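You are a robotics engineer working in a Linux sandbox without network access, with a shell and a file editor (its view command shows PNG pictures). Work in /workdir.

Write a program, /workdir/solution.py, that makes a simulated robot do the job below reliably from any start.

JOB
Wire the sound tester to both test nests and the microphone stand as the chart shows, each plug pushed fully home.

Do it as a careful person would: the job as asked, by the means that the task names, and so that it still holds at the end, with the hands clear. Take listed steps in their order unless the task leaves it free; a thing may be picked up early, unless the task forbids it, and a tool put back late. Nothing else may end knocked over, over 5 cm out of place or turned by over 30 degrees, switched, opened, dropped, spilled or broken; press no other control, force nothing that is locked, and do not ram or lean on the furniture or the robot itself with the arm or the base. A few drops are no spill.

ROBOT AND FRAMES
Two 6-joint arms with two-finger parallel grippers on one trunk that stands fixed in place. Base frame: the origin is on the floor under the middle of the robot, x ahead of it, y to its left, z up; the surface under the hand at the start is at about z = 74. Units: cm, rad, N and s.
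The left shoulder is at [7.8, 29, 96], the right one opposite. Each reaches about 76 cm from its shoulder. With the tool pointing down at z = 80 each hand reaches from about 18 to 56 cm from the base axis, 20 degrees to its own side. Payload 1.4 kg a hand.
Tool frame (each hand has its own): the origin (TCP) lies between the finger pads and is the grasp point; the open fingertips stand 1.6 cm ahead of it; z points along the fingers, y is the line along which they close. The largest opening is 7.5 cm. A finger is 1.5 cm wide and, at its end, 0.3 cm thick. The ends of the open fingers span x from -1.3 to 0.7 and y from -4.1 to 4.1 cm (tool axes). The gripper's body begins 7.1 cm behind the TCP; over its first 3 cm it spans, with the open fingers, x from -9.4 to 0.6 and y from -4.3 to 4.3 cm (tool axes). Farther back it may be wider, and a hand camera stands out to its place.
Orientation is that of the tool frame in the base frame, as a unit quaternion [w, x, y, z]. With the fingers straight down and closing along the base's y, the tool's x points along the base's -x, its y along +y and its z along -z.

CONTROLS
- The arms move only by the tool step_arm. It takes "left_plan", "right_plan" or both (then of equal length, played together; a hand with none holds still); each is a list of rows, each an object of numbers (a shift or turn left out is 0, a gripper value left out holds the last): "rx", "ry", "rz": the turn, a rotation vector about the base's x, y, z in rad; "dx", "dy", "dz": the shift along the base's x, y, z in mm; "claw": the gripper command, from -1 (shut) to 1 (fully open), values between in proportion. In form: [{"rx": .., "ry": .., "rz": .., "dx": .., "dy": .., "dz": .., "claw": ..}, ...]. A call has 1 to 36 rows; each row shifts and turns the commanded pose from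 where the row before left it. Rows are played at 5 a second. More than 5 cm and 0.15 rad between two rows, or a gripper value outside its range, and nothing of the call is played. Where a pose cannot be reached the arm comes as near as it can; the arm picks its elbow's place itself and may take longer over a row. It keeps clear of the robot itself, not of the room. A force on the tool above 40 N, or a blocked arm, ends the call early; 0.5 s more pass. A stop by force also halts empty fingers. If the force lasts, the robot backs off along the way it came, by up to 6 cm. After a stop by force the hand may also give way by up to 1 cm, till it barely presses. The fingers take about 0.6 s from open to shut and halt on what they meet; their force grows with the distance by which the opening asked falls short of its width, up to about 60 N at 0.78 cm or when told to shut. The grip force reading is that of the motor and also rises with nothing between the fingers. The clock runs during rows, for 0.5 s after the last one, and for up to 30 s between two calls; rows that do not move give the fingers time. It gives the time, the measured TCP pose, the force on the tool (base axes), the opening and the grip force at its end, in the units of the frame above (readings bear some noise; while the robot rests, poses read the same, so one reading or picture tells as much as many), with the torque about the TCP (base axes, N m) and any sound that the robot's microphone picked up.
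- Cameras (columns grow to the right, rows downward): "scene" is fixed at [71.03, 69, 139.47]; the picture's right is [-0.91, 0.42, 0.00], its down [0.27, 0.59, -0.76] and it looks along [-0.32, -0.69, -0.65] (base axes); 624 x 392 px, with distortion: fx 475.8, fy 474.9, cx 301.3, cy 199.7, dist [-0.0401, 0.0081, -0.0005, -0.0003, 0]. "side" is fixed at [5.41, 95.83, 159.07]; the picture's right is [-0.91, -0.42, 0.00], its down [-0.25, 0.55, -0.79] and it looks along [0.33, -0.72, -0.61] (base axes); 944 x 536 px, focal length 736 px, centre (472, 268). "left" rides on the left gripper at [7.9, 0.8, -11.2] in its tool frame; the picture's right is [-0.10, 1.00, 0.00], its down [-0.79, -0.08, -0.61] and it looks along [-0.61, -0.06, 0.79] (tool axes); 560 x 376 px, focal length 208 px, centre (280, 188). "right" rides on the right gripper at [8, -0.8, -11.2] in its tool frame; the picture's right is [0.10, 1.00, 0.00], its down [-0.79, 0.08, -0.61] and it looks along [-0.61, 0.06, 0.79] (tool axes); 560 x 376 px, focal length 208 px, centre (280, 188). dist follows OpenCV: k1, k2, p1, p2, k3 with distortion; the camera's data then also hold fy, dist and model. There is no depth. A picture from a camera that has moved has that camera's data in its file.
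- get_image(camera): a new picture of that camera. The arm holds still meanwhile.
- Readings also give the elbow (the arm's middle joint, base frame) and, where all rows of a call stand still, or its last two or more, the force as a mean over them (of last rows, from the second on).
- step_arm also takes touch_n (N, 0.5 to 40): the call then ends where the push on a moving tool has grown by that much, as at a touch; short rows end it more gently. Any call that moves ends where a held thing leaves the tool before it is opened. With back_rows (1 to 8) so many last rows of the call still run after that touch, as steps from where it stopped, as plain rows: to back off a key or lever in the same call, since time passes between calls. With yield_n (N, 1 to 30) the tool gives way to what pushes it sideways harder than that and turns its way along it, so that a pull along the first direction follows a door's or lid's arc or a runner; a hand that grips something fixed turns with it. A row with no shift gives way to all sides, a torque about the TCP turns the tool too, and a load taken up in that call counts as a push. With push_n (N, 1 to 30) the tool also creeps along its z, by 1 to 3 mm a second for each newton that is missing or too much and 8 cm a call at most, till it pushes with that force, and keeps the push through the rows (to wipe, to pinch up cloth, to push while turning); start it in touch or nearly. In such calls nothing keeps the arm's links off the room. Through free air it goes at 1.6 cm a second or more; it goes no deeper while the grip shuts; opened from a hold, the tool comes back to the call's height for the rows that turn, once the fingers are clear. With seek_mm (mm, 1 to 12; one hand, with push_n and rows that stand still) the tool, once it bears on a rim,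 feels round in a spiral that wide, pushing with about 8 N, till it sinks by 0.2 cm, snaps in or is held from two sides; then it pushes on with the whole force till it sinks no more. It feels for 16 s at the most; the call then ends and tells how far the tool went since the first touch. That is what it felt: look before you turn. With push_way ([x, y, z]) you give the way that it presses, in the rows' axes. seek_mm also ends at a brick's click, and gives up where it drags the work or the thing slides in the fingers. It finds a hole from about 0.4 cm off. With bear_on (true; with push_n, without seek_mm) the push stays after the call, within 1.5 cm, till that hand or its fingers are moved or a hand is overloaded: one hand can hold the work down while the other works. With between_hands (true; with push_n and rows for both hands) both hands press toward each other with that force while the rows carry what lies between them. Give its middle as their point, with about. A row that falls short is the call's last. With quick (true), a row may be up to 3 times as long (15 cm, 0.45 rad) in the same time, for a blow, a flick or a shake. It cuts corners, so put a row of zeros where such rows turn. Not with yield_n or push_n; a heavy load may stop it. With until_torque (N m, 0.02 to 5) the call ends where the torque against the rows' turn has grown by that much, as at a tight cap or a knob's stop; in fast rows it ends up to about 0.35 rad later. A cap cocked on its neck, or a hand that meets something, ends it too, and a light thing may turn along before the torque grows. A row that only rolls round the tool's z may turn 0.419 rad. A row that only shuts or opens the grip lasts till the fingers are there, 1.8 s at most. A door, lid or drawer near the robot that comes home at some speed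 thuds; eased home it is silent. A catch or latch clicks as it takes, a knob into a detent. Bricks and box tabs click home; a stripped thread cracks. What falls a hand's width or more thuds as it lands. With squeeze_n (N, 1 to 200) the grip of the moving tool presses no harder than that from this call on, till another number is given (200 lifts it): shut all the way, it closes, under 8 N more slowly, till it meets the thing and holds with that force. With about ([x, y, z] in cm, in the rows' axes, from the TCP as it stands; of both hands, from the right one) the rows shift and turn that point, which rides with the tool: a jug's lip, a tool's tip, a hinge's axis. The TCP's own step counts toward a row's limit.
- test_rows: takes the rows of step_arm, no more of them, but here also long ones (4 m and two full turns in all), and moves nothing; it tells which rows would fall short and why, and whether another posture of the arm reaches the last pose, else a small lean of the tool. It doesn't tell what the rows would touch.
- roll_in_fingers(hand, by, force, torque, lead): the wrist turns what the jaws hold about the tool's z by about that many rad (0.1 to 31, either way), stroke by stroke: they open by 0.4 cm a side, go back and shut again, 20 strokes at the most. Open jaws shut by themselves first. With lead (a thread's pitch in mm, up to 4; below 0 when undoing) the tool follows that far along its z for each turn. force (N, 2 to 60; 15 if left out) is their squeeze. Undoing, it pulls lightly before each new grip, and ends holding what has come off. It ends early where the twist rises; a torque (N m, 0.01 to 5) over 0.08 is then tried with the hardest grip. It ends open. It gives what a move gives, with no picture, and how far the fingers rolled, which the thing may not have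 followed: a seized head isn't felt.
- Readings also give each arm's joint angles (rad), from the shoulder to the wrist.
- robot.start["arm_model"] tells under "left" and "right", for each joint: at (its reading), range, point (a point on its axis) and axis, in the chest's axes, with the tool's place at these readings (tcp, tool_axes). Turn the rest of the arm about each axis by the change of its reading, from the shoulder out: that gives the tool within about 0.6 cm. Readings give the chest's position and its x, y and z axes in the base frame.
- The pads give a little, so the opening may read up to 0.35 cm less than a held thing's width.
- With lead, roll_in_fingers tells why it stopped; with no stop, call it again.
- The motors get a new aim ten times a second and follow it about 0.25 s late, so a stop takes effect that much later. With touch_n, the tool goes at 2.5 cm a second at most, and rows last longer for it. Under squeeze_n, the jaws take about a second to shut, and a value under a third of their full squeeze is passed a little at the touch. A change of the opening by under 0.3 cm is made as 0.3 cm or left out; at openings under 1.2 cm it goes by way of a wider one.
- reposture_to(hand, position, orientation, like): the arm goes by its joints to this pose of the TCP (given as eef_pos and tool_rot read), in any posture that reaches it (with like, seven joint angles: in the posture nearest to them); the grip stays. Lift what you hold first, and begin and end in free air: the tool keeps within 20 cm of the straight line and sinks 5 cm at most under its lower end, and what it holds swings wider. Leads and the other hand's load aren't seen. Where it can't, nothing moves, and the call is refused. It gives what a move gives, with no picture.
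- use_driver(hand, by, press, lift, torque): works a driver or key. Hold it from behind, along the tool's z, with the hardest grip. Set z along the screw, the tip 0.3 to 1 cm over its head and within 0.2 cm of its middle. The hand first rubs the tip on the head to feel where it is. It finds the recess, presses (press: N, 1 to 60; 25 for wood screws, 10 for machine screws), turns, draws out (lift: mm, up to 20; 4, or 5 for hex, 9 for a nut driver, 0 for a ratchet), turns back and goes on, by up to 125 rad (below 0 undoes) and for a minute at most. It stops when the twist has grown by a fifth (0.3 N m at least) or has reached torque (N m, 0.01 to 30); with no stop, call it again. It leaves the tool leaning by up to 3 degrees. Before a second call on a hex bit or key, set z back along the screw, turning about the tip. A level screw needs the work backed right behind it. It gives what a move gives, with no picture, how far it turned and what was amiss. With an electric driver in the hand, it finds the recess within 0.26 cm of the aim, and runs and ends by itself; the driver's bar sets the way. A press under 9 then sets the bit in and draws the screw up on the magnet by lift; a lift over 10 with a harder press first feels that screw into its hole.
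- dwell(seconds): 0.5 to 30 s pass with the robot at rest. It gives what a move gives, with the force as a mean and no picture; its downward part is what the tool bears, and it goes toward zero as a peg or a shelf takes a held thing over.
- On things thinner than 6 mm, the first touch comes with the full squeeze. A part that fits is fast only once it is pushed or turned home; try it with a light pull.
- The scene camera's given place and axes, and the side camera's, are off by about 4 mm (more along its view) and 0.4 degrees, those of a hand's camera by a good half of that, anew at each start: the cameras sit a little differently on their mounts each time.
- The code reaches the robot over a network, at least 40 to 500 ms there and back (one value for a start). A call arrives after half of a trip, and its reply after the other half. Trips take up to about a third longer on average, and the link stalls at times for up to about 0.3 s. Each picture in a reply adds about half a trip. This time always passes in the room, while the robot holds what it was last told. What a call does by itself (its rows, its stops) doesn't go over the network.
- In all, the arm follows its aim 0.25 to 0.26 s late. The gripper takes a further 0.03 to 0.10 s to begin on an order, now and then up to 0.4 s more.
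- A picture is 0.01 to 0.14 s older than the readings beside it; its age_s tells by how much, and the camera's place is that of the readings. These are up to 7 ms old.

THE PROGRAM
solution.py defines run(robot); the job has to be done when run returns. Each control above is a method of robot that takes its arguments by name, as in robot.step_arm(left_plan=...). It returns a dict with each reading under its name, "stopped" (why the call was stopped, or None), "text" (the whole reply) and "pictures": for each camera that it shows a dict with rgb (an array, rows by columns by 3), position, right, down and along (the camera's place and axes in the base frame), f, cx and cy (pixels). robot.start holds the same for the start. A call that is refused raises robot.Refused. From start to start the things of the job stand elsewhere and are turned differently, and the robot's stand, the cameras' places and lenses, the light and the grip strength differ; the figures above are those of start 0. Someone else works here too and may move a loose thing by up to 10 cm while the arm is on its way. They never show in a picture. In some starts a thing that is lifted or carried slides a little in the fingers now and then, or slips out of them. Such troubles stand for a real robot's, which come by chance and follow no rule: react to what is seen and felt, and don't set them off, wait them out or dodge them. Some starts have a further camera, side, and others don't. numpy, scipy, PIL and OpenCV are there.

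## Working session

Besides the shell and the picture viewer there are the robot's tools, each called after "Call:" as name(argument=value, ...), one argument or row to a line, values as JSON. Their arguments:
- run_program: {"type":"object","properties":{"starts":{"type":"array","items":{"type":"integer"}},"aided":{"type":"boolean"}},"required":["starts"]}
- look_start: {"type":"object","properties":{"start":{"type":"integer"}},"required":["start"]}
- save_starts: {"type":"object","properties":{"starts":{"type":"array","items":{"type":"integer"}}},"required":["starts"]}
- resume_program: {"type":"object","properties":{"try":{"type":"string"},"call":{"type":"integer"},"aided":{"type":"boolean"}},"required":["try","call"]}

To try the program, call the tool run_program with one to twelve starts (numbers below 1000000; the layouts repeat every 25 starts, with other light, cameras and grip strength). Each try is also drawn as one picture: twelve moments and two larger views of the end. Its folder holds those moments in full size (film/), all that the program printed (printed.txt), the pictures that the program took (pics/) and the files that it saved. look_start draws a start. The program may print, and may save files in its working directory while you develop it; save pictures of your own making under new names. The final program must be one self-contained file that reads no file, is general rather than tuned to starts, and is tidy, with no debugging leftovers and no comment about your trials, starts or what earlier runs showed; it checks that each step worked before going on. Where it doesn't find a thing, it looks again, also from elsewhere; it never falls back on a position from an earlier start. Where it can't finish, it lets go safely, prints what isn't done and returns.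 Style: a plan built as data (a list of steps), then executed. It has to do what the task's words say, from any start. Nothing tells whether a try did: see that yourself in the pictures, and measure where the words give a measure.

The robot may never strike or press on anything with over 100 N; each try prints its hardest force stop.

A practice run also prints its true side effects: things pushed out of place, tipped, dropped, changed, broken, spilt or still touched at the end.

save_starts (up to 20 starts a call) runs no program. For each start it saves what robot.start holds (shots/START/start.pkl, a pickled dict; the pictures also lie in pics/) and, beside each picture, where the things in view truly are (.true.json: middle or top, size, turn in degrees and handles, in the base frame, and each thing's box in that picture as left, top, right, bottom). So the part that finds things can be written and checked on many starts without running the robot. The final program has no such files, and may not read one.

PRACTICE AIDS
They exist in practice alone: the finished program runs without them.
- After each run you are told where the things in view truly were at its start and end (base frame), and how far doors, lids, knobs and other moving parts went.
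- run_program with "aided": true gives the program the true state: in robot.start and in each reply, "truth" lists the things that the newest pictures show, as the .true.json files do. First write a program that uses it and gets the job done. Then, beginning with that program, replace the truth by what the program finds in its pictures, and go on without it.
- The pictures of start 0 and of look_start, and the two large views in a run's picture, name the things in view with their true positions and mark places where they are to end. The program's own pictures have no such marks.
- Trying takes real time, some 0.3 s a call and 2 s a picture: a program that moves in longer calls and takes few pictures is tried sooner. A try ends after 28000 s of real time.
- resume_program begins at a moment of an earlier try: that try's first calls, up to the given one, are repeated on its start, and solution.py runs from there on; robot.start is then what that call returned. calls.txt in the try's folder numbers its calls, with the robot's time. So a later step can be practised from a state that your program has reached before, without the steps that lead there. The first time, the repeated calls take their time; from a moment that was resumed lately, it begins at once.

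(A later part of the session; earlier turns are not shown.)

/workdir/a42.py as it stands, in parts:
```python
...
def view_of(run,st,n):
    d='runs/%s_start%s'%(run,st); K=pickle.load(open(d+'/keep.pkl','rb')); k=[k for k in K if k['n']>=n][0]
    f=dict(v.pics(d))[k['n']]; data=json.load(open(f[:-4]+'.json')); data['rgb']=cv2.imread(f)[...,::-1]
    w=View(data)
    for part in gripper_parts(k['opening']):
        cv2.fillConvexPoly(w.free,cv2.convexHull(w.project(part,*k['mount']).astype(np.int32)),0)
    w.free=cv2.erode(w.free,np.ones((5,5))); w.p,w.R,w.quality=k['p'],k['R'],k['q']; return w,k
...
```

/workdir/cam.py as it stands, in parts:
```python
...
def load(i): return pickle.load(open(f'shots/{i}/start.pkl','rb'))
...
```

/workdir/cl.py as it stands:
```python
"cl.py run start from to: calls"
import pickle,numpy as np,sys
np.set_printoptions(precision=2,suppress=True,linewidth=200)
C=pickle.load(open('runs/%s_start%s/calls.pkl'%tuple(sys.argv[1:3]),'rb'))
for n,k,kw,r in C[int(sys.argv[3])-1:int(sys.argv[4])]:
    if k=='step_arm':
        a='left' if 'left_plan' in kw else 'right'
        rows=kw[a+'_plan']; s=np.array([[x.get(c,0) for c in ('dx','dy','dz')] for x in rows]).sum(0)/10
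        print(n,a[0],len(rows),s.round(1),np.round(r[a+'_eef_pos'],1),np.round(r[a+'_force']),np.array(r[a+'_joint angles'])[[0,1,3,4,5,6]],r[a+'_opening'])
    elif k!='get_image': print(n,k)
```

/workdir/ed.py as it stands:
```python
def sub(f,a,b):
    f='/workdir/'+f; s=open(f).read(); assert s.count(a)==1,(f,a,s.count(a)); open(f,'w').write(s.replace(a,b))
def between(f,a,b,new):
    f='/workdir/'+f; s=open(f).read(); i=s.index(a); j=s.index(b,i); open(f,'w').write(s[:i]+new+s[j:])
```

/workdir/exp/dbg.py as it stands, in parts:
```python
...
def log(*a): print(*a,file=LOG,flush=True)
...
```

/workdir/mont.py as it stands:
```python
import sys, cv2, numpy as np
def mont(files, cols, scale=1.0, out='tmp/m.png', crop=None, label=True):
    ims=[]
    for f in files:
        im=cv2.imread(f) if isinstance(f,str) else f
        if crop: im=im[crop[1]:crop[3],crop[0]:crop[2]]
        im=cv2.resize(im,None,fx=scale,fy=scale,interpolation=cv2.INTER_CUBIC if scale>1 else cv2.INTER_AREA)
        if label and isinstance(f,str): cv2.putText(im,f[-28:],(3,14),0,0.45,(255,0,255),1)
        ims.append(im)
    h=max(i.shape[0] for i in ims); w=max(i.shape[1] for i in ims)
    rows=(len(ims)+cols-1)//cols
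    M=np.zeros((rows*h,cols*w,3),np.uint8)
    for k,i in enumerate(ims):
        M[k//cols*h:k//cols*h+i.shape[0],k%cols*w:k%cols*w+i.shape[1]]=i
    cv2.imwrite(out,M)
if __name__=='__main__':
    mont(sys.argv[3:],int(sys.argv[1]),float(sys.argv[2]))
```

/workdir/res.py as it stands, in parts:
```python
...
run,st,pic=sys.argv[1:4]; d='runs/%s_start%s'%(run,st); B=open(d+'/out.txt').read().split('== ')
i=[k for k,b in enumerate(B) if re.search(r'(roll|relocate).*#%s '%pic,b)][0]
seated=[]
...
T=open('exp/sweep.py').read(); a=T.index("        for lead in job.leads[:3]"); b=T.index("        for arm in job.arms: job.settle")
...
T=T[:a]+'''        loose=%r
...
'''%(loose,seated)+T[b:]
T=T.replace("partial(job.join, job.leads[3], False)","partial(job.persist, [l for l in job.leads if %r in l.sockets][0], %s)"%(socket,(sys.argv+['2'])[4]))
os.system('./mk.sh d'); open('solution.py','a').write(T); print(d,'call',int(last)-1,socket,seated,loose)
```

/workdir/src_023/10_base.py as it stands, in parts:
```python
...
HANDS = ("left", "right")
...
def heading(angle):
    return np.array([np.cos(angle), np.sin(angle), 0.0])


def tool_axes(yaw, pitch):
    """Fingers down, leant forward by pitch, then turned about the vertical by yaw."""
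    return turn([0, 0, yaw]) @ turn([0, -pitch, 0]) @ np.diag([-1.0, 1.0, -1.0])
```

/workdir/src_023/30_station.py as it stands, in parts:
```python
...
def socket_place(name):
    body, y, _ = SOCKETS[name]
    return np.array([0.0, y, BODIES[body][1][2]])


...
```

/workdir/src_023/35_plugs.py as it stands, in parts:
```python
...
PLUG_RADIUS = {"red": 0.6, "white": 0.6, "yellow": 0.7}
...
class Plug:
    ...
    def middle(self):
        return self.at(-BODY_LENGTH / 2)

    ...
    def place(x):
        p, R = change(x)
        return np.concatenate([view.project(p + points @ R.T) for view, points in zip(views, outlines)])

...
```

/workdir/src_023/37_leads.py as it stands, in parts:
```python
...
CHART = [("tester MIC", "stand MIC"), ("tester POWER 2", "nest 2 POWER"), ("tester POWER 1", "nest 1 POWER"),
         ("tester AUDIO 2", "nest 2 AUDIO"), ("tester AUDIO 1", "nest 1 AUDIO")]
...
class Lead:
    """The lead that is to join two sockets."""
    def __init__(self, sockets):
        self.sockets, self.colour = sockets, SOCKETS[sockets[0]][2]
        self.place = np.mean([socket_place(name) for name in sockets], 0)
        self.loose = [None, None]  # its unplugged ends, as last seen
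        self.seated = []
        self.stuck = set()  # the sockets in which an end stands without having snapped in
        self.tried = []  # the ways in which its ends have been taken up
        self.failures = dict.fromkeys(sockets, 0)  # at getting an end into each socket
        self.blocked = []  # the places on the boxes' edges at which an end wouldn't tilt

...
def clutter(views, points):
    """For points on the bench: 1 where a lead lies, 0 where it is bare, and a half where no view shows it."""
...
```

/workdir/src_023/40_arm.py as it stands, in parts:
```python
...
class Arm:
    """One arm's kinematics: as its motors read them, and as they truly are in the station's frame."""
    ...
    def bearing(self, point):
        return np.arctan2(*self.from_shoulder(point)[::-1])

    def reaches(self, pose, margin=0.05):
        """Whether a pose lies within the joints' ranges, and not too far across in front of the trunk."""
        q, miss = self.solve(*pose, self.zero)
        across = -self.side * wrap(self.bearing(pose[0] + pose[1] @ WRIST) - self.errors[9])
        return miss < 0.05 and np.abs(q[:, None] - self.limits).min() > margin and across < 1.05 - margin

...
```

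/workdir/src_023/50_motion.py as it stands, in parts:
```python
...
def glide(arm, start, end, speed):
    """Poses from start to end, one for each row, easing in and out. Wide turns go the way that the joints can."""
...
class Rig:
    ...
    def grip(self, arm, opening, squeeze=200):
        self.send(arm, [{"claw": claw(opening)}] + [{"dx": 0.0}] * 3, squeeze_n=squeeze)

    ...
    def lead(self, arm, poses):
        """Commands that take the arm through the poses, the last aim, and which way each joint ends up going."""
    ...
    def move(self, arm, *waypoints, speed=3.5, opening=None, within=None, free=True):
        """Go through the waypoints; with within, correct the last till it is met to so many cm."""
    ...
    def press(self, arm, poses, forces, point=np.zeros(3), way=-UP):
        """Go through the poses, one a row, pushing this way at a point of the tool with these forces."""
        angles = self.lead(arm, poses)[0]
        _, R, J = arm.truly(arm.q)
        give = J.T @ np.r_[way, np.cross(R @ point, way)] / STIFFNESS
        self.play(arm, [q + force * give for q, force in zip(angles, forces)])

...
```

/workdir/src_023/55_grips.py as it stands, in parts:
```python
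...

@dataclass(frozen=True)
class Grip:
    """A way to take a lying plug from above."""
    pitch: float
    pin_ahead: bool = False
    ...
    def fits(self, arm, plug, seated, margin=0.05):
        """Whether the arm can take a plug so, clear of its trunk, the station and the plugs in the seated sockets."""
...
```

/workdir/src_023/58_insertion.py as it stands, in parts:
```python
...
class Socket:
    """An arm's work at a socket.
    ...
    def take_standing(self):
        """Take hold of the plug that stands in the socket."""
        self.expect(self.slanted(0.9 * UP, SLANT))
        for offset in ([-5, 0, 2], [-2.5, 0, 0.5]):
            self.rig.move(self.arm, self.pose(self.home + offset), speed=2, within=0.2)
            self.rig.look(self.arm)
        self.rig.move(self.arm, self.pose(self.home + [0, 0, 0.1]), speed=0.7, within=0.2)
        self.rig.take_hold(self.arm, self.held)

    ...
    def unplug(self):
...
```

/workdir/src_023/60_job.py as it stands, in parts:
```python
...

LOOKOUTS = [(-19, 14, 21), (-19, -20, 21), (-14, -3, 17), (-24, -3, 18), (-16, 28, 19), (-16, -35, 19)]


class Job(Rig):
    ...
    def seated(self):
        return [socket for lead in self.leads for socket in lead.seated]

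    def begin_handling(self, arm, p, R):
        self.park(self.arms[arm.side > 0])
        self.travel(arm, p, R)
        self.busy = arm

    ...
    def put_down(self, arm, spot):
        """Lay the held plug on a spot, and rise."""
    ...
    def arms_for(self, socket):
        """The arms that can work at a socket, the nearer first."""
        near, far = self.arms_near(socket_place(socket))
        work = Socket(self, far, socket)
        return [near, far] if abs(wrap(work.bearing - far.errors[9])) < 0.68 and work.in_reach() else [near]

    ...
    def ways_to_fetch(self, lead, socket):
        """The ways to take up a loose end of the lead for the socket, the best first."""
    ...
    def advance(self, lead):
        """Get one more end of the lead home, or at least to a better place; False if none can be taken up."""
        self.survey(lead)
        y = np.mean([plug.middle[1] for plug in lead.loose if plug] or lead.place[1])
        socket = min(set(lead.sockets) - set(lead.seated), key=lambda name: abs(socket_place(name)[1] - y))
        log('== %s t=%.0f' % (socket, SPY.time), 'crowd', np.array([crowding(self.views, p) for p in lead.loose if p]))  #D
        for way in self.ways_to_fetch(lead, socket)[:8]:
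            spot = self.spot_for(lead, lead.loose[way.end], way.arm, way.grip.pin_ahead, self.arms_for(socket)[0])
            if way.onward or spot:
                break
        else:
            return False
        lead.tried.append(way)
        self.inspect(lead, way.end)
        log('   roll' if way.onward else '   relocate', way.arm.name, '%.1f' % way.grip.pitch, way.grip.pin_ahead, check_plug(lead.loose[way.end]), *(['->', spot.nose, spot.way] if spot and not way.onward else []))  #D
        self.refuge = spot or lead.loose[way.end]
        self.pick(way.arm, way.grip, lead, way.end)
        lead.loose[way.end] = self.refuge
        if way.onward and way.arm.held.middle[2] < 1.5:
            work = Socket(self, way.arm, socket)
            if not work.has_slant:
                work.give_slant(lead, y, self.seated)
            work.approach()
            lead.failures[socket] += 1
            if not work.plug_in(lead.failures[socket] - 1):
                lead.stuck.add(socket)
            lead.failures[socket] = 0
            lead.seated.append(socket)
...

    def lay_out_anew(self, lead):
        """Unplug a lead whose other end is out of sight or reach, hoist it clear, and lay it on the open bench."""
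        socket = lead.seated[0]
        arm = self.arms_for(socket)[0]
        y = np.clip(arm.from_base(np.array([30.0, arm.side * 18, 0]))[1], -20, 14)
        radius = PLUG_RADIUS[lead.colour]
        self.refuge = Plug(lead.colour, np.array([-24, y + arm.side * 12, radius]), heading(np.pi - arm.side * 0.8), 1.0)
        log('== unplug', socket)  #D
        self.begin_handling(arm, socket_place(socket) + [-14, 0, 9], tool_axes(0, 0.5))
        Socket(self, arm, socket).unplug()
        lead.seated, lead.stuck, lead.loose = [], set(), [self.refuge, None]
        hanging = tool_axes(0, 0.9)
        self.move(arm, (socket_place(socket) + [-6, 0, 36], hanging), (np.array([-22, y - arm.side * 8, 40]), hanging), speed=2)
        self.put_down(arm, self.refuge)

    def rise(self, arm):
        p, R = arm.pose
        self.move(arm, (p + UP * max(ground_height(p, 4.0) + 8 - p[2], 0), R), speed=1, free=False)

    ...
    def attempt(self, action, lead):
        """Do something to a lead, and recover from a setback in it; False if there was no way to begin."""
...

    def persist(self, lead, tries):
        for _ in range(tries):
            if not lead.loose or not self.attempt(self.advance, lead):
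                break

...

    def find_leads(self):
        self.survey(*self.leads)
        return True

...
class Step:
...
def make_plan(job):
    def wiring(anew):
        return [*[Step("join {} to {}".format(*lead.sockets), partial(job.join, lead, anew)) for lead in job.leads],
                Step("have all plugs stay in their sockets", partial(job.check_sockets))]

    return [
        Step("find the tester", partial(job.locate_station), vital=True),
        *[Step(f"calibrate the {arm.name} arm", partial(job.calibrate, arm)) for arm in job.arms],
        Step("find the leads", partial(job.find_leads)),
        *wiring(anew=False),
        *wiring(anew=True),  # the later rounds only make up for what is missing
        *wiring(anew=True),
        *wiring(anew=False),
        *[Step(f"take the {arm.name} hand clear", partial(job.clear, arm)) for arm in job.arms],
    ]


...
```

```bash
cd /workdir; cat exp/sweep.py; python3 - <<'E'
from ed import *
sub('src/55_grips.py','''

@dataclass
class Fetch:''','''

def hoisting(arm, spot):
    """The poses through which a lead is hoisted till its far end dangles, on the way to a spot for the held end."""
    return [(np.array([x, spot.nose[1] - arm.side * 20, z]), tool_axes(0, pitch))
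            for x, z, pitch in ((-12, 34, 0.9), (-15, 42, 1.1), (-18, 50, 1.3), (-22, 38, 0.9))]


def clearing(views, lead, arm):
    """The spot at which an arm can lay down one end of a hoisted lead with the most room for the rest."""
    def cost(spot):
        area = spot.nose + np.mgrid[-3:10:0.3, -15:3:0.3, :1].reshape(3, -1).T * [1, arm.side, 1]
        return (not Grip(0).fits(arm, spot, ()), sum(not arm.reaches(pose) for pose in hoisting(arm, spot)),
                clutter(views, area).mean() + 0.002 * abs(area[:, 1].mean() - lead.place[1]))

    return min((Plug(lead.colour, np.array([-24, y, PLUG_RADIUS[lead.colour]]), heading(np.pi - arm.side * 0.8), 1.0)
                for y in range(-34, 30, 2)), key=cost)


@dataclass
class Fetch:''')
between('src/60_job.py','''    def lay_out_anew(self, lead):''','''    def rise(self''','''    def hoist(self, arm, lead):
        """Lift a lead clear of everything by its held end, and lay it on the open bench."""
        lead.hoists += 1
        lead.loose = [self.refuge, None]
        for pose in hoisting(arm, self.refuge):
            self.move(arm, pose, speed=2)
        self.put_down(arm, self.refuge)

    def lay_out_anew(self, lead):
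        """Unplug and hoist a lead whose other end is out of sight or reach."""
        socket = lead.seated[0]
        arm = self.arms_for(socket)[0]
        self.refuge = clearing(self.views, lead, arm)
        log('== unplug', socket, self.refuge.nose)  #D
        self.begin_handling(arm, socket_place(socket) + [-14, 0, 9], tool_axes(0, 0.5))
        Socket(self, arm, socket).unplug()
        lead.seated, lead.stuck = [], set()
        self.hoist(arm, lead)

''')
sub('src/37_leads.py','''        self.blocked = []''','''        self.hoists = 0
        self.blocked = []''')
sub('src/60_job.py','''        for way in self.ways_to_fetch(lead, socket)[:8]:
''','''        ways = self.ways_to_fetch(lead, socket)
        for way in ways[:8]:
''')
sub('src/60_job.py','''        lead.tried.append(way)
''','''        stranded = bool(lead.tried) and len({way.end for way in ways}) < len(lead.loose)
        lead.tried.append(way)
''')
sub('src/60_job.py','''        if way.onward and way.arm.held.middle[2] < 1.5:
''','''        if stranded and lead.hoists < 3 and not way.grip.pin_ahead:
            self.refuge = clearing(self.views, lead, way.arm)
            log('   TEXT hoist', self.refuge.nose)  #D
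            self.hoist(way.arm, lead)
        elif way.onward and way.arm.held.middle[2] < 1.5:
''')
E
cat > a52.py <<'E'
from a42 import *
for st,n in ((214,326),(213,260),(202,200),(210,200),(206,200),(208,200)):
    w,k=view_of('023',st,n); s=pickle.load(open('shots/%d/start.pkl'%(st%25),'rb'))
    for name in HANDS:
        arm=Arm(name,s); arm.errors=k['errors'].copy(); arm.errors[:6]=0
        out=''
        for y in range(-34,30,2):
            spot=Plug('red',np.array([-24,y,.6]),heading(np.pi-arm.side*.8))
            out+='.' if not Grip(0).fits(arm,spot,()) else '%x'%sum((not arm.reaches(p))<<i for i,p in enumerate(hoisting(arm,spot)))
        print(st,k['o'],name[0],out,clearing([w],Lead(CHART[1]),arm).nose)
E
python3 a52.py
```

```text
import json
MODEL=json.loads('{"left": {"at": [0.46286, 0.15272, 0.0, 1.51146, 1.47812, 1.5619, 0.4592], "range": [[-2.58309, 3.01942], [-1.53589, 2.05949], [0.0, 0.0], [0.03491, 3.05433], [-1.53589, 1.53589], [0.03491, 3.10669], [-2.05949, 2.05949]], "point": [[6.0, 30.0, -4.09], [7.79, 29.1, 0.0], [7.79, 29.1, 0.0], [11.38, 27.31, 26.09], [33.71, 16.17, 29.78], [37.24, 14.41, 22.38], [33.69, 16.14, 18.85]], "axis": [[0.0, 0.0, -1.0], [0.4466, 0.8947, 0.0], [0.0, 0.0, 0.0], [0.4466, 0.8947, 0.0], [0.4466, 0.8947, 0.0], [0.8947, -0.4466, -0.0007], [0.0046, 0.0077, 1.0]], "slides": [false, false, false, false, false, false, false], "tcp": [29.23, 16.06, 5.77], "tool_axes": [[-1.0, 0.0037, 0.0045], [0.0037, 1.0, -0.0077], [-0.0046, -0.0077, -1.0]]}, "right": {"at": [0.7765, 0.30229, 0.0, 1.36467, 1.46695, 1.55928, 0.76428], "range": [[-2.58309, 3.01942], [-1.53589, 2.05949], [0.0, 0.0], [0.03491, 3.05433], [-1.53589, 1.53589], [0.03491, 3.10669], [-2.05949, 2.05949]], "point": [[6.0, -30.0, -4.09], [7.42, -28.6, 0.0], [7.42, -28.6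, 0.0], [13.03, -23.09, 25.2], [30.84, -5.59, 28.82], [33.7, -2.79, 21.45], [30.87, -5.51, 17.89]], "axis": [[0.0, 0.0, 1.0], [-0.7008, 0.7134, 0.0], [0.0, 0.0, 0.0], [-0.7008, 0.7134, 0.0], [-0.7008, 0.7134, 0.0], [-0.7133, -0.7008, -0.0077], [-0.0026, 0.0136, -0.9999]], "slides": [false, false, false, false, false, false, false], "tcp": [26.44, -5.38, 4.8], "tool_axes": [[-0.9999, -0.0123, 0.0024], [-0.0123, 0.9998, 0.0136], [-0.0026, 0.0136, -0.9999]]}}')
def make_plan(job):
    def state():
        for lead in job.leads[:3]:
            lead.seated, lead.loose = list(lead.sockets), []
        w=lambda x,y,a: Plug('white',np.array([x,y,.6]),-heading(np.radians(a)),.9)
        lead = job.leads[3]
        lead.seated, lead.loose = ['tester AUDIO 2'], [w(-16,-14,25)]
        job.leads[4].loose=[w(-20,7,-30),w(-13,1,132)]
        lead.failures['nest 2 AUDIO'] = 1
        for arm in job.arms: job.settle(arm)
        return True
    return [Step("find the tester", partial(job.locate_station), vital=True), Step("state", state),
        *[Step(f"calibrate the {arm.name} arm", partial(job.calibrate, arm)) for arm in job.arms],
        Step("j", partial(job.join, job.leads[3], False)), Step("c", job.check_sockets)]
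spy0=spy
def spy(robot):
    s=spy0(robot); log(list(robot.start))
    st=dict(robot.start); st.update(robot.dwell(seconds=.5)); st.setdefault('arm_model',MODEL); st['pictures']={}
    for c in ('left','right','scene'):
        r=robot.get_image(camera=c); st['pictures'].update(r['pictures'])
    s.n=4; s.start=st; sp=[x for x in things(r) if 'speaker' in x['name']]
    s.o=np.array([sp[0]['centre'][0]-10.8,sp[0]['centre'][1]-22 if sp[0]['centre'][1]>5 else sp[0]['centre'][1]+22,74.])
    return s
214 [53. 11. 74.] l ........fffffffffeeeeeccc4000000 [-24.   28.    0.6]
214 [53. 11. 74.] r ccceeeeffffffffff............... [-24.  -30.    0.6]
213 [48. 11. 74.] l ...........ffffffffffeeeeccc4000 [-24.   24.    0.6]
213 [48. 11. 74.] r eeeffffffffff................... [-24.  -30.    0.6]
202 [53. 16. 74.] l .......ffffffffffeeeeccc40000000 [-24.   16.    0.6]
202 [53. 16. 74.] r eeffffffffff.................... [-24.  -32.    0.6]
210 [53. 16. 74.] l ......ffffffffffeeeeccc400000000 [-24.   14.    0.6]
210 [53. 16. 74.] r eeeeffffffffff.................. [-24.  -30.    0.6]
206 [53. -4. 74.] l ...............ffffffffffeeeeccc [-24.   24.    0.6]
206 [53. -4. 74.] r 0000004ccceeeeefffffffff........ [-24.  -24.    0.6]
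208 [53.  1. 74.] l .............ffffffffffeeeecccc0 [-24.   28.    0.6]
208 [53.  1. 74.] r 000cccceeeeffffffffff........... [-24.  -30.    0.6]
```

```bash
cd /workdir; python3 - <<'E'
from ed import *
between('src/55_grips.py','''    return [(np.array([x, spot.nose[1]''','''

def clearing''','''    places = [np.array([x, spot.nose[1] - arm.side * 20, z]) for x, z in ((-10, 34), (-13, 42), (-16, 50), (-22, 38))]
    return [(place, tool_axes(arm.bearing(place), place[2] / 38)) for place in places]
''')
E
python3 a52.py
```

```text
214 [53. 11. 74.] l ........fffff9888000000000000000 [-24.    0.    0.6]
214 [53. 11. 74.] r 000000088889fffff............... [-24.  -22.    0.6]
213 [48. 11. 74.] l ...........feccc8888000000000000 [-24.   24.    0.6]
213 [48. 11. 74.] r 00008888cccef................... [-24.  -28.    0.6]
202 [53. 16. 74.] l .......fffcc88888000000000000000 [-24.    0.    0.6]
202 [53. 16. 74.] r 0008888ccdff.................... [-24.  -30.    0.6]
210 [53. 16. 74.] l ......ffffd888800000000000000000 [-24.   -4.    0.6]
210 [53. 16. 74.] r 000088889fffff.................. [-24.  -30.    0.6]
206 [53. -4. 74.] l ...............fffff988880000000 [-24.   16.    0.6]
206 [53. -4. 74.] r 0000000000000008889fffff........ [-24.  -18.    0.6]
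208 [53.  1. 74.] l .............ffffd98880000000000 [-24.   10.    0.6]
208 [53.  1. 74.] r 0000000000088889dffff........... [-24.  -18.    0.6]
```

```bash
cd /workdir; python3 - <<'E'
from ed import *
between('src/60_job.py','''    def persist(self, lead, tries):''','''    def find_leads''','''    def persist(self, lead):
        """Advance a lead till it is joined, or till an end has had all its tries."""
        for ends in (2, 1):
            for _ in range(TRIES):
                if len(lead.loose) != ends or not self.attempt(self.advance, lead):
                    break

    def join(self, lead, anew):
        """Bring both ends of a lead home; with anew, lay it out afresh if its second end can't be brought there."""
        self.persist(lead)
        if anew and lead.loose and lead.seated:
            self.attempt(self.lay_out_anew, lead)
            self.persist(lead)
        return not lead.loose and not lead.stuck

''')
sub('src/60_job.py','''(-16, -35, 19)]
''','''(-16, -35, 19)]
TRIES = 5  # in a row for one end of a lead
''')
sub('src/60_job.py','''        *wiring(anew=False),
        *wiring(anew=True),  # the later rounds only make up for what is missing
        *wiring(anew=True),
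''','''        *wiring(anew=True),
        *wiring(anew=True),  # the later rounds only make up for what is missing
''')
s=open('res.py').read()
s=s.replace("re.search(r'(roll|relocate).*#%s '%pic,b)][0]","re.search(r'(roll|relocate).*#%s '%pic,b) or k and re.search(r'survey.*#%s '%pic,B[k-1])][0]")
s=s.replace('''"partial(job.persist, [l for l in job.leads if %r in l.sockets][0], %s)"%(socket,(sys.argv+['2'])[4]))''','''"partial(job.join, [l for l in job.leads if %r in l.sockets][0], True)"%socket)
if len(sys.argv)>4: T=T.replace("        for arm in job.arms: job.settle","        %s\\n        for arm in job.arms: job.settle"%sys.argv[4])''')
open('res.py','w').write(s)
E
python3 res.py 023 214 326
```

```text
1777 solution.py
runs/023_start214 call 325 nest 2 POWER ['stand MIC', 'tester MIC', 'tester POWER 2'] [[(-5.0, -11.0, 119.0)], [(-14.0, 21.0, 23.0), (-16.0, 26.0, 22.0)], [(-13.0, -1.0, 12.0), (-12.0, -5.0, 10.0)], [(-25.0, 11.0, -28.0), (-27.0, 7.0, -28.0)]]
```

Call:
resume_program(
  try="023_start214",
  call=325,
  aided=true,
)

```text
start 214: the program ran to its end; ended at 673 s after 42 calls; force stops 0; side effects: none; picture: runs/024_start214/film.png
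truly, at the start (base frame, cm): red lead middle [46.1, 31.3, 74.3]; red plug middle [38.2, 37.3, 74.6], turned -67.0 degrees; red plug middle [40.2, 32.5, 74.6], turned -67.0 degrees; white lead middle [37.5, 14.0, 74.3]; white plug middle [29.3, 21.4, 74.6], turned -118.0 degrees; white plug middle [26.9, 16.8, 74.6], turned -118.0 degrees; white lead middle [48.5, 7.8, 77.9]; white plug middle [38.7, 10.6, 74.6], turned -70.0 degrees; white plug middle [40.5, 5.7, 74.6], turned -70.0 degrees; red lead middle [37.0, -2.0, 74.3]; red plug middle [28.2, 4.2, 74.6], turned -111.0 degrees; red plug middle [26.4, -0.6, 74.6], turned -111.0 degrees; yellow lead middle [39.5, -14.0, 74.3]; yellow plug middle [27.7, -11.1, 74.7], turned -92.0 degrees; yellow plug middle [27.5, -16.3, 74.7], turned -92.0 degrees; test speaker middle [63.8, -11.0, 80.6], turned -90.0 degrees
truly, at the end (base frame, cm): red lead middle [46.1, 31.3, 74.3]; red plug middle [38.2, 37.3, 74.6], turned -67.0 degrees; red plug middle [40.2, 32.5, 74.6], turned -67.0 degrees; white lead middle [37.4, 14.0, 74.3]; white plug middle [29.3, 21.4, 74.6], turned -118.0 degrees; white plug middle [26.9, 16.8, 74.6], turned -119.0 degrees; white lead middle [49.9, 7.4, 78.9]; white plug middle [41.3, 10.8, 74.8], turned -66.0 degrees; white plug middle [41.9, 5.7, 74.6], turned -75.0 degrees; red lead middle [48.8, 6.9, 80.8]; red plug middle [53.1, 6.5, 80.3], turned -144.0 degrees; red plug middle [48.1, 0.3, 74.6], turned -166.0 degrees; yellow lead middle [51.4, -10.2, 87.2]; yellow plug middle [53.0, -23.2, 78.7], turned -72.0 degrees; yellow plug middle [53.0, 2.0, 79.3], turned 80.0 degrees; test speaker middle [63.8, -11.0, 80.6], turned -90.0 degrees
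red lead: something holds the hand back
Not done: j
```

```bash
cd /workdir; cut -c1-200 runs/024_start214/out.txt | tail -20; python3 cl.py 024 214 16 42 | cut -c1-150; cat rv.py
```

```text
['stopped', 'text', 'time', 'left_eef_pos', 'left_tool_rot', 'left_force', 'left_mean force', 'left_ft_torque', 'left_opening', 'left_finger_force', 'left_joint angles', 'left_elbow', 'right_eef_pos',
  survey 2 [np.float64(0.9), np.float64(0.83)] #18 r (-5,-11,119)0.7 | r (-14,21,22)1.0 (-16,26,22)1.0 | w (-13,-1,13)0.7 (-12,-5,10)0.8 | w (-25,11,-28)0.9 (-27,7,-28)1.0
== nest 2 POWER t=632 crowd [0.02]
== unplug tester POWER 2 [-24.    0.    0.6]
   SETBACK something holds the hand back
  survey 2 [np.float64(0.89), np.float64(0.84)] #41 r (-4,-12,102)0.7 | r (-14,21,22)1.0 (-16,26,22)1.0 | w (-13,-1,15)0.7 (-12,-6,15)0.9 | w (-25,11,-28)0.9 (-27,7,-29)1.0
== nest 2 POWER t=672 crowd [0.11]
END t=672 [(('tester POWER 2', 'nest 2 POWER'), 1), (('tester POWER 1', 'nest 1 POWER'), 0), (('tester AUDIO 2', 'nest 2 AUDIO'), 0), (('tester AUDIO 1', 'nest 1 AUDIO'), 0)]
r[-14.8  26.3   0.6] t90 r[-12.8  21.5   0.6] t90 w[-23.7  10.4   0.6] t90 w[-26.1   5.8   0.6] t90 w[-11.7  -0.2   0.8] t82 w[-11.1  -5.3   0.6] t90 r[ 0.1 -4.5  6.3] t2 r[ -4.9 -10.7   0.6] t90 y[  
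20 l 10 [  4.4 -17.8  -8.3] [39.2  6.6 87.6] [-0.  1.  2.] [0.69 0.39 1.79 0.61 1.9  0.6 ] 2.35
21 l 12 [ 8.8  2.9 -5.8] [48.2  9.5 81.5] [-1. -0.  2.] [ 0.46  0.51  2.27 -0.62  1.59 -0.01] 2.35
22 l 3 [ 0.4 -1.   1.2] [48.3  9.2 81.8] [1. 0. 1.] [ 0.47  0.51  2.27 -0.63  1.59 -0.01] 2.35
23 l 3 [-0.7  0.1 -0.7] [48.1  8.8 81.8] [ 1.  2. -0.] [ 0.47  0.51  2.27 -0.64  1.59 -0.01] 2.35
24 l 3 [ 0.3  0.9 -0.1] [48.3  9.1 81.8] [-0. -1.  0.] [ 0.47  0.51  2.27 -0.63  1.59 -0.01] 2.35
25 l 3 [-0.4 -0.5 -0.1] [48.   9.  81.6] [ 0. -0.  0.] [ 0.47  0.51  2.27 -0.62  1.59 -0.01] 2.35
27 l 5 [ 3.7 -0.9 -0.9] [50.4  8.2 80.2] [-2.  2.  3.] [ 0.47  0.61  2.16 -0.63  1.6  -0.01] 2.35
28 l 3 [-0.2 -1.1  0.1] [50.6  7.7 80.5] [-2.  2.  2.] [ 0.47  0.62  2.15 -0.64  1.6  -0.01] 2.35
30 l 7 [ 2.2 -0.1 -0.9] [51.9  7.5 79.5] [-13.   6.   7.] [ 0.47  0.67  2.05 -0.55  1.6  -0.01] 2.33
31 reposture_to
32 l 11 [ 0.5 -0.1  7.6] [51.7  7.6 85.3] [-1.  0. -2.] [ 0.46  0.5   2.01 -0.32  1.59 -0.01] 2.35
33 l 4 [0. 0. 0.] [51.7  7.6 85.3] [ 0. -0. -3.] [ 0.46  0.5   2.01 -0.31  1.59 -0.01] 2.35
34 l 4 [-0.1  0.2  0. ] [51.5  7.7 85.2] [-1. -0. -2.] [ 0.46  0.5   2.   -0.28  1.59 -0.01] 2.35
35 reposture_to
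36 reposture_to
37 l 19 [-28.   30.6  13.2] [23.3 38.2 98.2] [-1. -2. -2.] [-0.4  -0.1   1.92  1.36  1.6  -0.1 ] 2.35
38 r 14 [ 9.1 29.8 -3.1] [33.7 -8.6 95. ] [-5. -3. -2.] [0.55 0.51 1.32 1.38 1.49 0.57] 2.4
40 l 9 [ 11.  -13.7  -3.2] [34.4 25.  95.3] [-3.  1. -2.] [0.16 0.35 1.55 1.37 1.58 0.14] 2.35
"rv.py dir cols scale crop n,n,..: pictures of a resumed try by the program's own call numbers"
import sys,glob,pickle
from mont import *
d='runs/'+sys.argv[1]; F=sorted(glob.glob(d+'/pics/*.png'),key=lambda f:int(f.split('/')[-1].split('_')[0]))[3:]
N=[c[0] for c in pickle.load(open(d+'/calls.pkl','rb')) if c[1]=='get_image']; P=dict(zip(N,F))
mont([P[int(n)] for n in sys.argv[5].split(',')],int(sys.argv[2]),float(sys.argv[3]),crop=tuple(map(int,sys.argv[4].split(','))))
```

```bash
cd /workdir; python3 rv.py 024_start214 2 1.4 0,0,560,376 26,29
```

```text
(no output)
```

View /workdir/tmp/m.png

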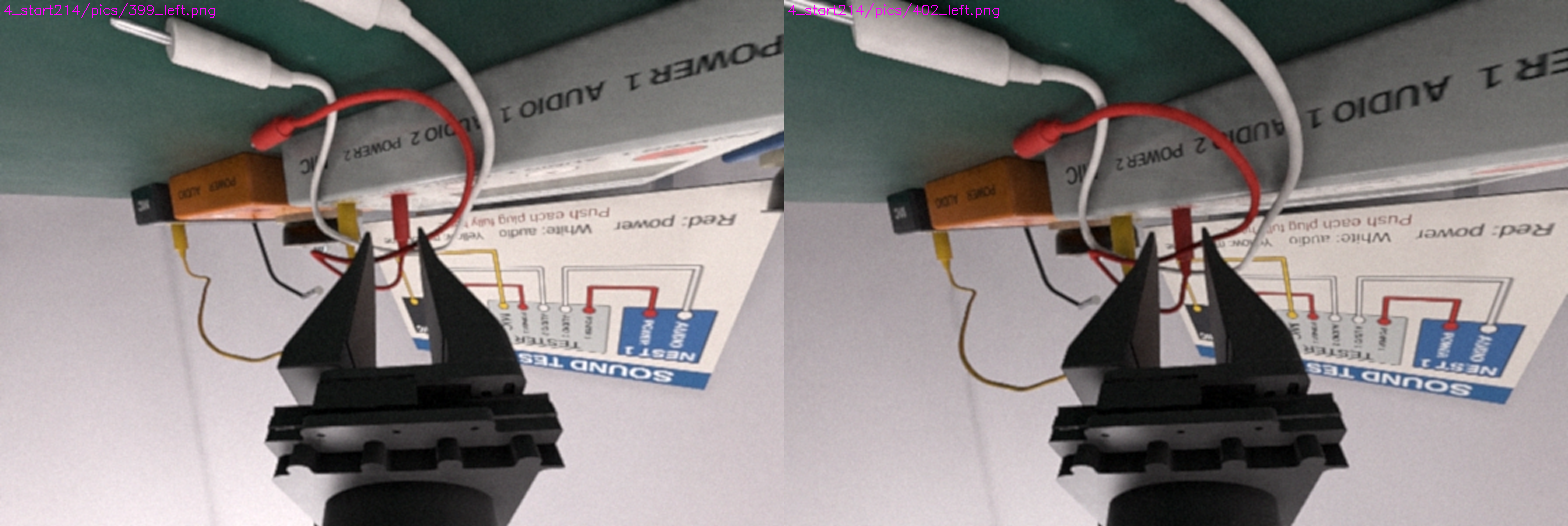

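```bash
cd /workdir; python3 - <<'E'
from ed import *
sub('src/58_insertion.py','''        self.rig.move(self.arm, self.pose(self.home + [0, 0, 0.1]), speed=0.7, within=0.2)
''','''        poses = glide(self.arm, self.arm.pose, self.pose(self.home + [0, 0, 0.1]), 0.7)
        self.rig.press(self.arm, poses, [0] * len(poses))
''')
between('src/60_job.py','''    def join(self, lead, anew):''','''        return not lead.loose and not lead.stuck''','''    def join(self, lead, anew):
        """Bring both ends of a lead home; while the second can't be brought there, begin anew up to so many times."""
        self.persist(lead)
        for _ in range(anew):
            if lead.loose and lead.seated:
                self.attempt(self.lay_out_anew, lead)
                self.persist(lead)
''')
sub('src/60_job.py','''        *wiring(anew=True),
        *wiring(anew=True),  # the later rounds only make up for what is missing
        *wiring(anew=False),
''','''        *wiring(anew=2),
        *wiring(anew=1),  # the later rounds only make up for what is missing
        *wiring(anew=0),
''')
E
sed -i 's/\[0\], True)"%socket/[0], 2)"%socket/' res.py; python3 res.py 023 214 326
```

```text
1779 solution.py
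runs/023_start214 call 325 nest 2 POWER ['stand MIC', 'tester MIC', 'tester POWER 2'] [[(-5.0, -11.0, 119.0)], [(-14.0, 21.0, 23.0), (-16.0, 26.0, 22.0)], [(-13.0, -1.0, 12.0), (-12.0, -5.0, 10.0)], [(-25.0, 11.0, -28.0), (-27.0, 7.0, -28.0)]]
```

Call:
resume_program(
  try="023_start214",
  call=325,
  aided=true,
)

```text
start 214: the program ran to its end; ended at 1046 s after 233 calls; force stops 0; side effects: none; picture: runs/025_start214/film.png
truly, at the start (base frame, cm): red lead middle [46.1, 31.3, 74.3]; red plug middle [38.2, 37.3, 74.6], turned -67.0 degrees; red plug middle [40.2, 32.5, 74.6], turned -67.0 degrees; white lead middle [37.5, 14.0, 74.3]; white plug middle [29.3, 21.4, 74.6], turned -118.0 degrees; white plug middle [26.9, 16.8, 74.6], turned -118.0 degrees; white lead middle [48.5, 7.8, 77.9]; white plug middle [38.7, 10.6, 74.6], turned -70.0 degrees; white plug middle [40.5, 5.7, 74.6], turned -70.0 degrees; red lead middle [37.0, -2.0, 74.3]; red plug middle [28.2, 4.2, 74.6], turned -111.0 degrees; red plug middle [26.4, -0.6, 74.6], turned -111.0 degrees; yellow lead middle [39.5, -14.0, 74.3]; yellow plug middle [27.7, -11.1, 74.7], turned -92.0 degrees; yellow plug middle [27.5, -16.3, 74.7], turned -92.0 degrees; test speaker middle [63.8, -11.0, 80.6], turned -90.0 degrees
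truly, at the end (base frame, cm): red lead middle [46.1, 31.3, 74.3]; red plug middle [38.2, 37.3, 74.6], turned -67.0 degrees; red plug middle [40.2, 32.5, 74.6], turned -67.0 degrees; white lead middle [37.5, 14.2, 74.3]; white plug middle [29.3, 21.4, 74.6], turned -118.0 degrees; white plug middle [27.0, 17.2, 74.6], turned -115.0 degrees; white lead middle [50.5, 7.1, 79.6]; white plug middle [42.4, 10.6, 74.9], turned -66.0 degrees; white plug middle [43.4, 5.6, 74.6], turned -70.0 degrees; red lead middle [52.8, -3.7, 84.4]; red plug middle [53.0, -8.4, 79.7], turned -91.0 degrees; red plug middle [53.0, 6.5, 80.3], turned 126.0 degrees; yellow lead middle [52.3, -10.4, 86.7]; yellow plug middle [53.0, -23.2, 78.7], turned -71.0 degrees; yellow plug middle [53.0, 2.0, 79.3], turned 80.0 degrees; test speaker middle [63.8, 33.0, 80.6], turned -90.0 degrees
red lead: something holds the hand back
red lead: there is no plug between the fingers
All leads are plugged in.
```

```bash
cd /workdir; grep -v "F 0\|push \|peck\|F 6\|F10" runs/025_start214/out.txt | cut -c1-190 | tail -52; python3 cl.py 025 214 30 60 | cut -c1-150
```

```text
== unplug tester POWER 2 [-24.    0.    0.6]
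    shut 1.11
     TEXT 56 heard: pop
  survey 1 [np.float64(0.89)] #68 r (-23,0,26)0.9 (-22,-7,143)1.0 | r (-14,21,22)1.0 (-16,26,22)1.0 | w (-11,-1,21)0.7 (-11,-6,12)0.9 | w (-25,11,-28)0.9 (-27,7,-29)0.9
== tester POWER 2 t=743 crowd [0.06 0.16]
   inspect [np.float64(0.79), np.float64(0.79)] [True, True] #73 r(-23.5,0.1,26)0.88 err [-0.02  0.05  0.03] -1 tilt 90 est 90.7
   roll left 0.0 False #73 r(-23.5,0.1,26)0.88 err [-0.02  0.05  0.03] -1 tilt 90 est 90.7
    above #75 r(-23.5,0.0,26)0.93 err [-0.06 -0.    0.03] -1 tilt 90 est 90.7 crowd 0.02
    contact [-0.11 -0.    0.69] [-0.4, 0.7, 13.6] rise 0.03 open 2.26
    shut 0.24
   SETBACK there is no plug between the fingers
  survey 1 [np.float64(0.9)] #87 r (-20,5,104)0.7 (-22,-7,108)1.0 | r (-14,21,22)1.0 (-16,26,23)1.0 | w (-11,-1,21)0.7 (-11,-6,15)0.9 | w (-25,11,-28)0.7 (-27,7,-21)0.8
== tester POWER 2 t=780 crowd [0.17 0.17]
   inspect [np.float64(0.8), np.float64(0.8)] [False, True] #92 r(-20.4,4.7,104)0.75 err [-0.    0.12 -0.1 ] 61 tilt 87 est 90.0
   relocate left 0.0 True #92 r(-20.4,4.7,104)0.75 err [-0.    0.12 -0.1 ] 61 tilt 87 est 90.0 -> [-18.5 -18.    0.6] [-0.54 -0.84 -0.  ]
    above #94 r(-20.3,4.1,106)0.61 err [ 0.04 -0.5  -0.1 ] 63 tilt 87 est 90.0 crowd 0.12
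    contact [ 0.05 -0.08  0.2 ] [-0.1, 0.4, 9.9] rise 0.00 open 1.63
    shut 1.06
  survey 1 [np.float64(0.89)] #108 r (-18,-16,8)0.9 (-22,-8,-18)1.0 | r (-14,21,21)1.0 (-16,26,22)1.0 | w (-11,-1,21)0.8 (-11,-6,13)0.9 | w (-25,11,-28)0.9 (-27,7,-25)1.0
== nest 2 POWER t=827 crowd [0.08 0.03]
   inspect [np.float64(0.83), np.float64(0.87)] [True, True] #112 r(-18.0,-16.2,8)1.03 err [-0.01 -0.04  0.15] 0 tilt 90 est 90.3
   roll right 0.0 False #112 r(-18.0,-16.2,8)1.03 err [-0.01 -0.04  0.15] 0 tilt 90 est 90.3
    above #114 r(-18.0,-16.2,8)1.03 err [-0.04 -0.05  0.15] 0 tilt 90 est 90.3 crowd 0.00
    contact [-0.12  0.03 -0.13] [-0.5, -0.6, 6.6] rise 0.15 open 2.42
    shut 1.06
     before #121 q0.73 r beta -2.0 (-0.1) mid [-0.08  0.92] ([-0.15  0.92]) op 1.06 edge [-1.72  4.06] F [ 4. -3. -2.] gap 0.00
     pressed #126 q0.74 r beta 24.4 (26.9) mid [-0.06  0.8 ] ([-0.15  0.8 ]) op 1.15 edge [-2.47 -0.21] F [ 5. -1. -7.] gap 0.24
     pressed #128 q0.73 r beta 26.3 (29.0) mid [-0.03  0.72] ([-0.15  0.8 ]) op 1.15 edge [-2.44 -0.29] F [ 5. -2. -7.] gap 0.16
     after #135 q0.70 r beta 29.0 (29.0) mid [-0.07  0.84] ([-0.15  0.8 ]) op 1.08
     TEXT 149 heard: snap
     snapped True 15
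  survey 2 [np.float64(0.9), np.float64(0.86)] #159 r (-9,-17,-71)0.6 | r (-14,21,22)1.0 (-16,26,22)1.0 | w (-11,-1,21)0.8 (-11,-6,15)0.9 | w (-25,11,-28)0.9 (-27,7,-25)1.0
== tester POWER 2 t=914 crowd [0.07]
   inspect [np.float64(0.88), np.float64(0.8)] [False, False] #164 r(-9.2,-16.9,-71)0.63 err [ 0.27 -0.5  -0.5 ] 19 tilt 67 est 90.0
   roll left 0.3 False #164 r(-9.2,-16.9,-71)0.63 err [ 0.27 -0.5  -0.5 ] 19 tilt 67 est 90.0
    above #167 r(-9.0,-17.5,-71)0.57 err [ 0.48 -1.08 -0.5 ] 19 tilt 67 est 90.0 crowd 0.08
    contact [-0.13  0.05  0.39] [-2.2, 3.8, 8.4] rise 0.00 open 2.35
    shut 1.06
  survey 1 [np.float64(0.89)] #183 r (-15,-15,-36)0.9 | r (-14,21,22)1.0 (-16,26,23)1.0 | w (-11,-1,21)0.8 (-11,-6,14)0.9 | w (-25,11,-27)0.9 (-27,7,-24)1.0
== tester POWER 2 t=964 crowd [0.01]
   inspect [np.float64(0.82), np.float64(0.84)] [True, True] #187 r(-15.3,-15.1,-42)0.98 err [ 0.06  0.03 -0.02] -46 tilt 66 est 71.6
   roll left 0.3 False #187 r(-15.3,-15.1,-42)0.98 err [ 0.06  0.03 -0.02] -46 tilt 66 est 71.6
    above #190 r(-15.3,-15.1,-43)0.75 err [ 0.03  0.01 -0.02] -47 tilt 66 est 71.6 crowd 0.00
    contact [-0.29  0.05 -0.03] [0.8, -0.3, 8.3] rise 0.58 open 2.35
    shut 1.06
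     before #201 q0.78 r beta 6.0 (2.0) mid [-0.52  0.8 ] ([-0.49  0.85]) op 1.06 edge [-1.63  4.16] F [ 5.  3. -2.] gap -0.00
     pressed #209 q0.78 r beta 31.0 (29.2) mid [-0.44  0.49] ([-0.49  0.76]) op 1.15 edge [-2.34 -0.28] F [ 6.  3. -8.] gap 0.10
     after #216 q0.75 r beta 29.2 (29.2) mid [-0.48  0.47] ([-0.49  0.76]) op 1.09
     TEXT 226 heard: snap
     snapped True 9
END t=1046 [(('tester POWER 1', 'nest 1 POWER'), 0), (('tester AUDIO 2', 'nest 2 AUDIO'), 0), (('tester AUDIO 1', 'nest 1 AUDIO'), 0)]
r[-14.8  26.3   0.6] t90 r[-12.8  21.5   0.6] t90 w[-23.7  10.4   0.6] t90 w[-26.    6.2   0.6] t90 w[-10.6  -0.4   0.9] t75 w[-9.6 -5.4  0.6] t90 r[  0.  -19.4   5.7] t1 r[ 0.  -4.5  6.3] t
34 l 4 [-0.2  0.2  0. ] [51.4  8.  85.3] [-1.  1. -3.] [ 0.46  0.49  1.99 -0.25  1.61 -0.01] 2.38
35 reposture_to
36 reposture_to
37 l 19 [-27.9  30.6  13.1] [23.3 38.2 98.2] [-2. -2. -3.] [-0.4  -0.1   1.93  1.36  1.59 -0.1 ] 2.38
38 r 14 [ 9.1 29.9 -3.1] [33.6 -8.6 95. ] [-4. -2. -2.] [0.55 0.51 1.32 1.38 1.49 0.56] 2.38
40 l 9 [ 11.1 -14.1  -3.2] [34.3 25.  95.2] [-4.  2. -2.] [0.16 0.35 1.55 1.37 1.59 0.14] 2.38
42 r 15 [ -8.9 -30.2   3.8] [ 24.7 -38.   98. ] [ 0.  1. -2.] [-0.4  -0.11  1.92  1.31  1.55 -0.1 ] 2.38
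43 l 10 [  4.5 -17.9  -8.5] [39.3  6.6 87.7] [0. 0. 1.] [0.69 0.38 1.8  0.59 1.9  0.61] 2.38
44 l 12 [ 8.8  2.9 -6. ] [48.2  9.4 81.6] [ 1. -1.  2.] [ 0.47  0.51  2.27 -0.63  1.6  -0.01] 2.38
45 l 3 [-0.3 -1.1  0.7] [47.9  8.9 81.6] [ 2. -1.  0.] [ 0.47  0.51  2.27 -0.63  1.59 -0.01] 2.38
47 l 5 [ 3.9 -0.5 -1. ] [50.6  7.9 80.5] [-3.  2.  1.] [ 0.47  0.61  2.15 -0.64  1.59 -0.01] 2.38
49 l 8 [ 2.  -0.6 -1. ] [52.7  7.2 79.8] [-5.  2.  1.] [ 0.46  0.68  2.04 -0.58  1.6  -0.01] 2.38
50 l 4 [0. 0. 0.] [52.8  7.2 79.8] [-6.  2.  3.] [ 0.46  0.69  2.04 -0.58  1.59 -0.01] 1.11
51 l 6 [ 2.1 -1.5  6.1] [52.8  7.  80. ] [ 6. -2. -9.] [ 0.46  0.69  2.04 -0.6   1.59 -0.01] 1.09
52 l 5 [ 1.2 -0.7  3. ] [52.9  7.  80.1] [ 2. -2. -9.] [ 0.46  0.69  2.04 -0.61  1.59 -0.01] 1.09
53 l 5 [ 1.  -0.5  3. ] [53.   7.  80.2] [  0.  -1. -12.] [ 0.46  0.68  2.04 -0.61  1.59 -0.01] 1.09
54 l 5 [ 0.9 -0.2  3.1] [53.   7.  80.3] [ -0.  -0. -14.] [ 0.46  0.68  2.04 -0.61  1.59 -0.01] 1.09
55 l 16 [ 0.6 -0.8  3.8] [53.1  6.8 80.6] [ -3.   2. -17.] [ 0.47  0.68  2.05 -0.63  1.59 -0.01] 1.11
56 l 16 [ 0.3 -0.2  3.6] [59.3  3.6 99.9] [ 0.  2. -2.] [ 0.47  0.55  1.95 -0.99  1.59  0.  ] 1.09
57 l 25 [ -6.    4.  -18.6] [53.4  7.  84.4] [-4.  1.  1.] [ 0.46  0.57  2.02 -0.48  1.6  -0.01] 1.09
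58 l 22 [-10.2 -16.8  23.5] [ 43.3  -9.1 107.5] [-3.  4. -3.] [ 0.81  0.49  1.04  0.75  1.58 -0.01] 1.09
59 l 8 [-2.5  0.7  8.9] [ 41.   -9.  115.1] [ 2. -2.  3.] [ 0.85  0.31  1.12  0.64  1.61 -0.01] 1.09
60 l 8 [-3.4 -0.   9.4] [ 37.7  -8.9 123.2] [-0. -0. -1.] [ 0.89  0.17  1.14  0.56  1.58 -0.  ] 1.09
61 l 11 [ -5.7   0.6 -13.6] [ 32.1  -8.8 111.9] [ 2. -3.  1.] [ 1.    0.12  1.42  0.63  1.61 -0.02] 1.09
62 l 29 [ -0.9  19.2 -34.6] [30.9 10.4 77.9] [-0. -1.  1.] [ 0.7   0.61  1.88  0.68  1.6  -0.11] 1.09
63 l 4 [-0.6 -0.7 -1.1] [30.7 10.2 76.8] [-1.  0.  2.] [ 0.7   0.63  1.9   0.64  1.6  -0.11] 1.09
64 l 4 [0. 0. 0.] [30.7 10.2 76.7] [0. 0. 2.] [ 0.7   0.63  1.9   0.64  1.6  -0.11] 2.4
```

```bash
cd /workdir; python3 cl.py 025 214 20 34 | cut -c1-150; python3 rv.py 025_start214 3 0.95 0,0,560,376 46,48,68,75,87,94
```

```text
24 l 5 [ 2.9 -0.7 -1.6] [50.7  7.9 80.6] [-3.  2.  2.] [ 0.47  0.61  2.15 -0.64  1.59 -0.01] 2.37
26 l 7 [ 1.8 -0.8 -1. ] [51.9  7.5 79.5] [-10.   5.   5.] [ 0.47  0.67  2.05 -0.55  1.6  -0.01] 2.34
27 l 4 [0. 0. 0.] [52.1  7.5 79.5] [-10.   4.   5.] [ 0.47  0.67  2.05 -0.55  1.61 -0.01] 1.03
28 l 6 [ 1.6 -0.4  4.8] [51.8  7.8 79.8] [-9.  4.  4.] [ 0.46  0.66  2.1  -0.63  1.59 -0.01] 0.2
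29 l 5 [ 1.1 -1.3  3.7] [52.1  7.7 80.6] [-11.   6.   1.] [ 0.46  0.65  2.1  -0.63  1.61 -0.01] 0.18
30 l 8 [-2.7  0.8 -3. ] [51.7  7.6 81.8] [-3.  2. -4.] [ 0.47  0.6   2.03 -0.43  1.6  -0.01] 0.18
31 reposture_to
32 l 8 [ 0.4 -0.1  5.4] [51.6  7.9 85.4] [-0.  0. -2.] [ 0.46  0.5   2.   -0.27  1.6  -0.01] 0.18
33 l 4 [0. 0. 0.] [51.6  7.9 85.4] [ 1.  0. -2.] [ 0.46  0.49  2.   -0.27  1.61 -0.01] 2.38
34 l 4 [-0.2  0.2  0. ] [51.4  8.  85.3] [-1.  1. -3.] [ 0.46  0.49  1.99 -0.25  1.61 -0.01] 2.38
35 reposture_to
36 reposture_to
37 l 19 [-27.9  30.6  13.1] [23.3 38.2 98.2] [-2. -2. -3.] [-0.4  -0.1   1.93  1.36  1.59 -0.1 ] 2.38
38 r 14 [ 9.1 29.9 -3.1] [33.6 -8.6 95. ] [-4. -2. -2.] [0.55 0.51 1.32 1.38 1.49 0.56] 2.38
```

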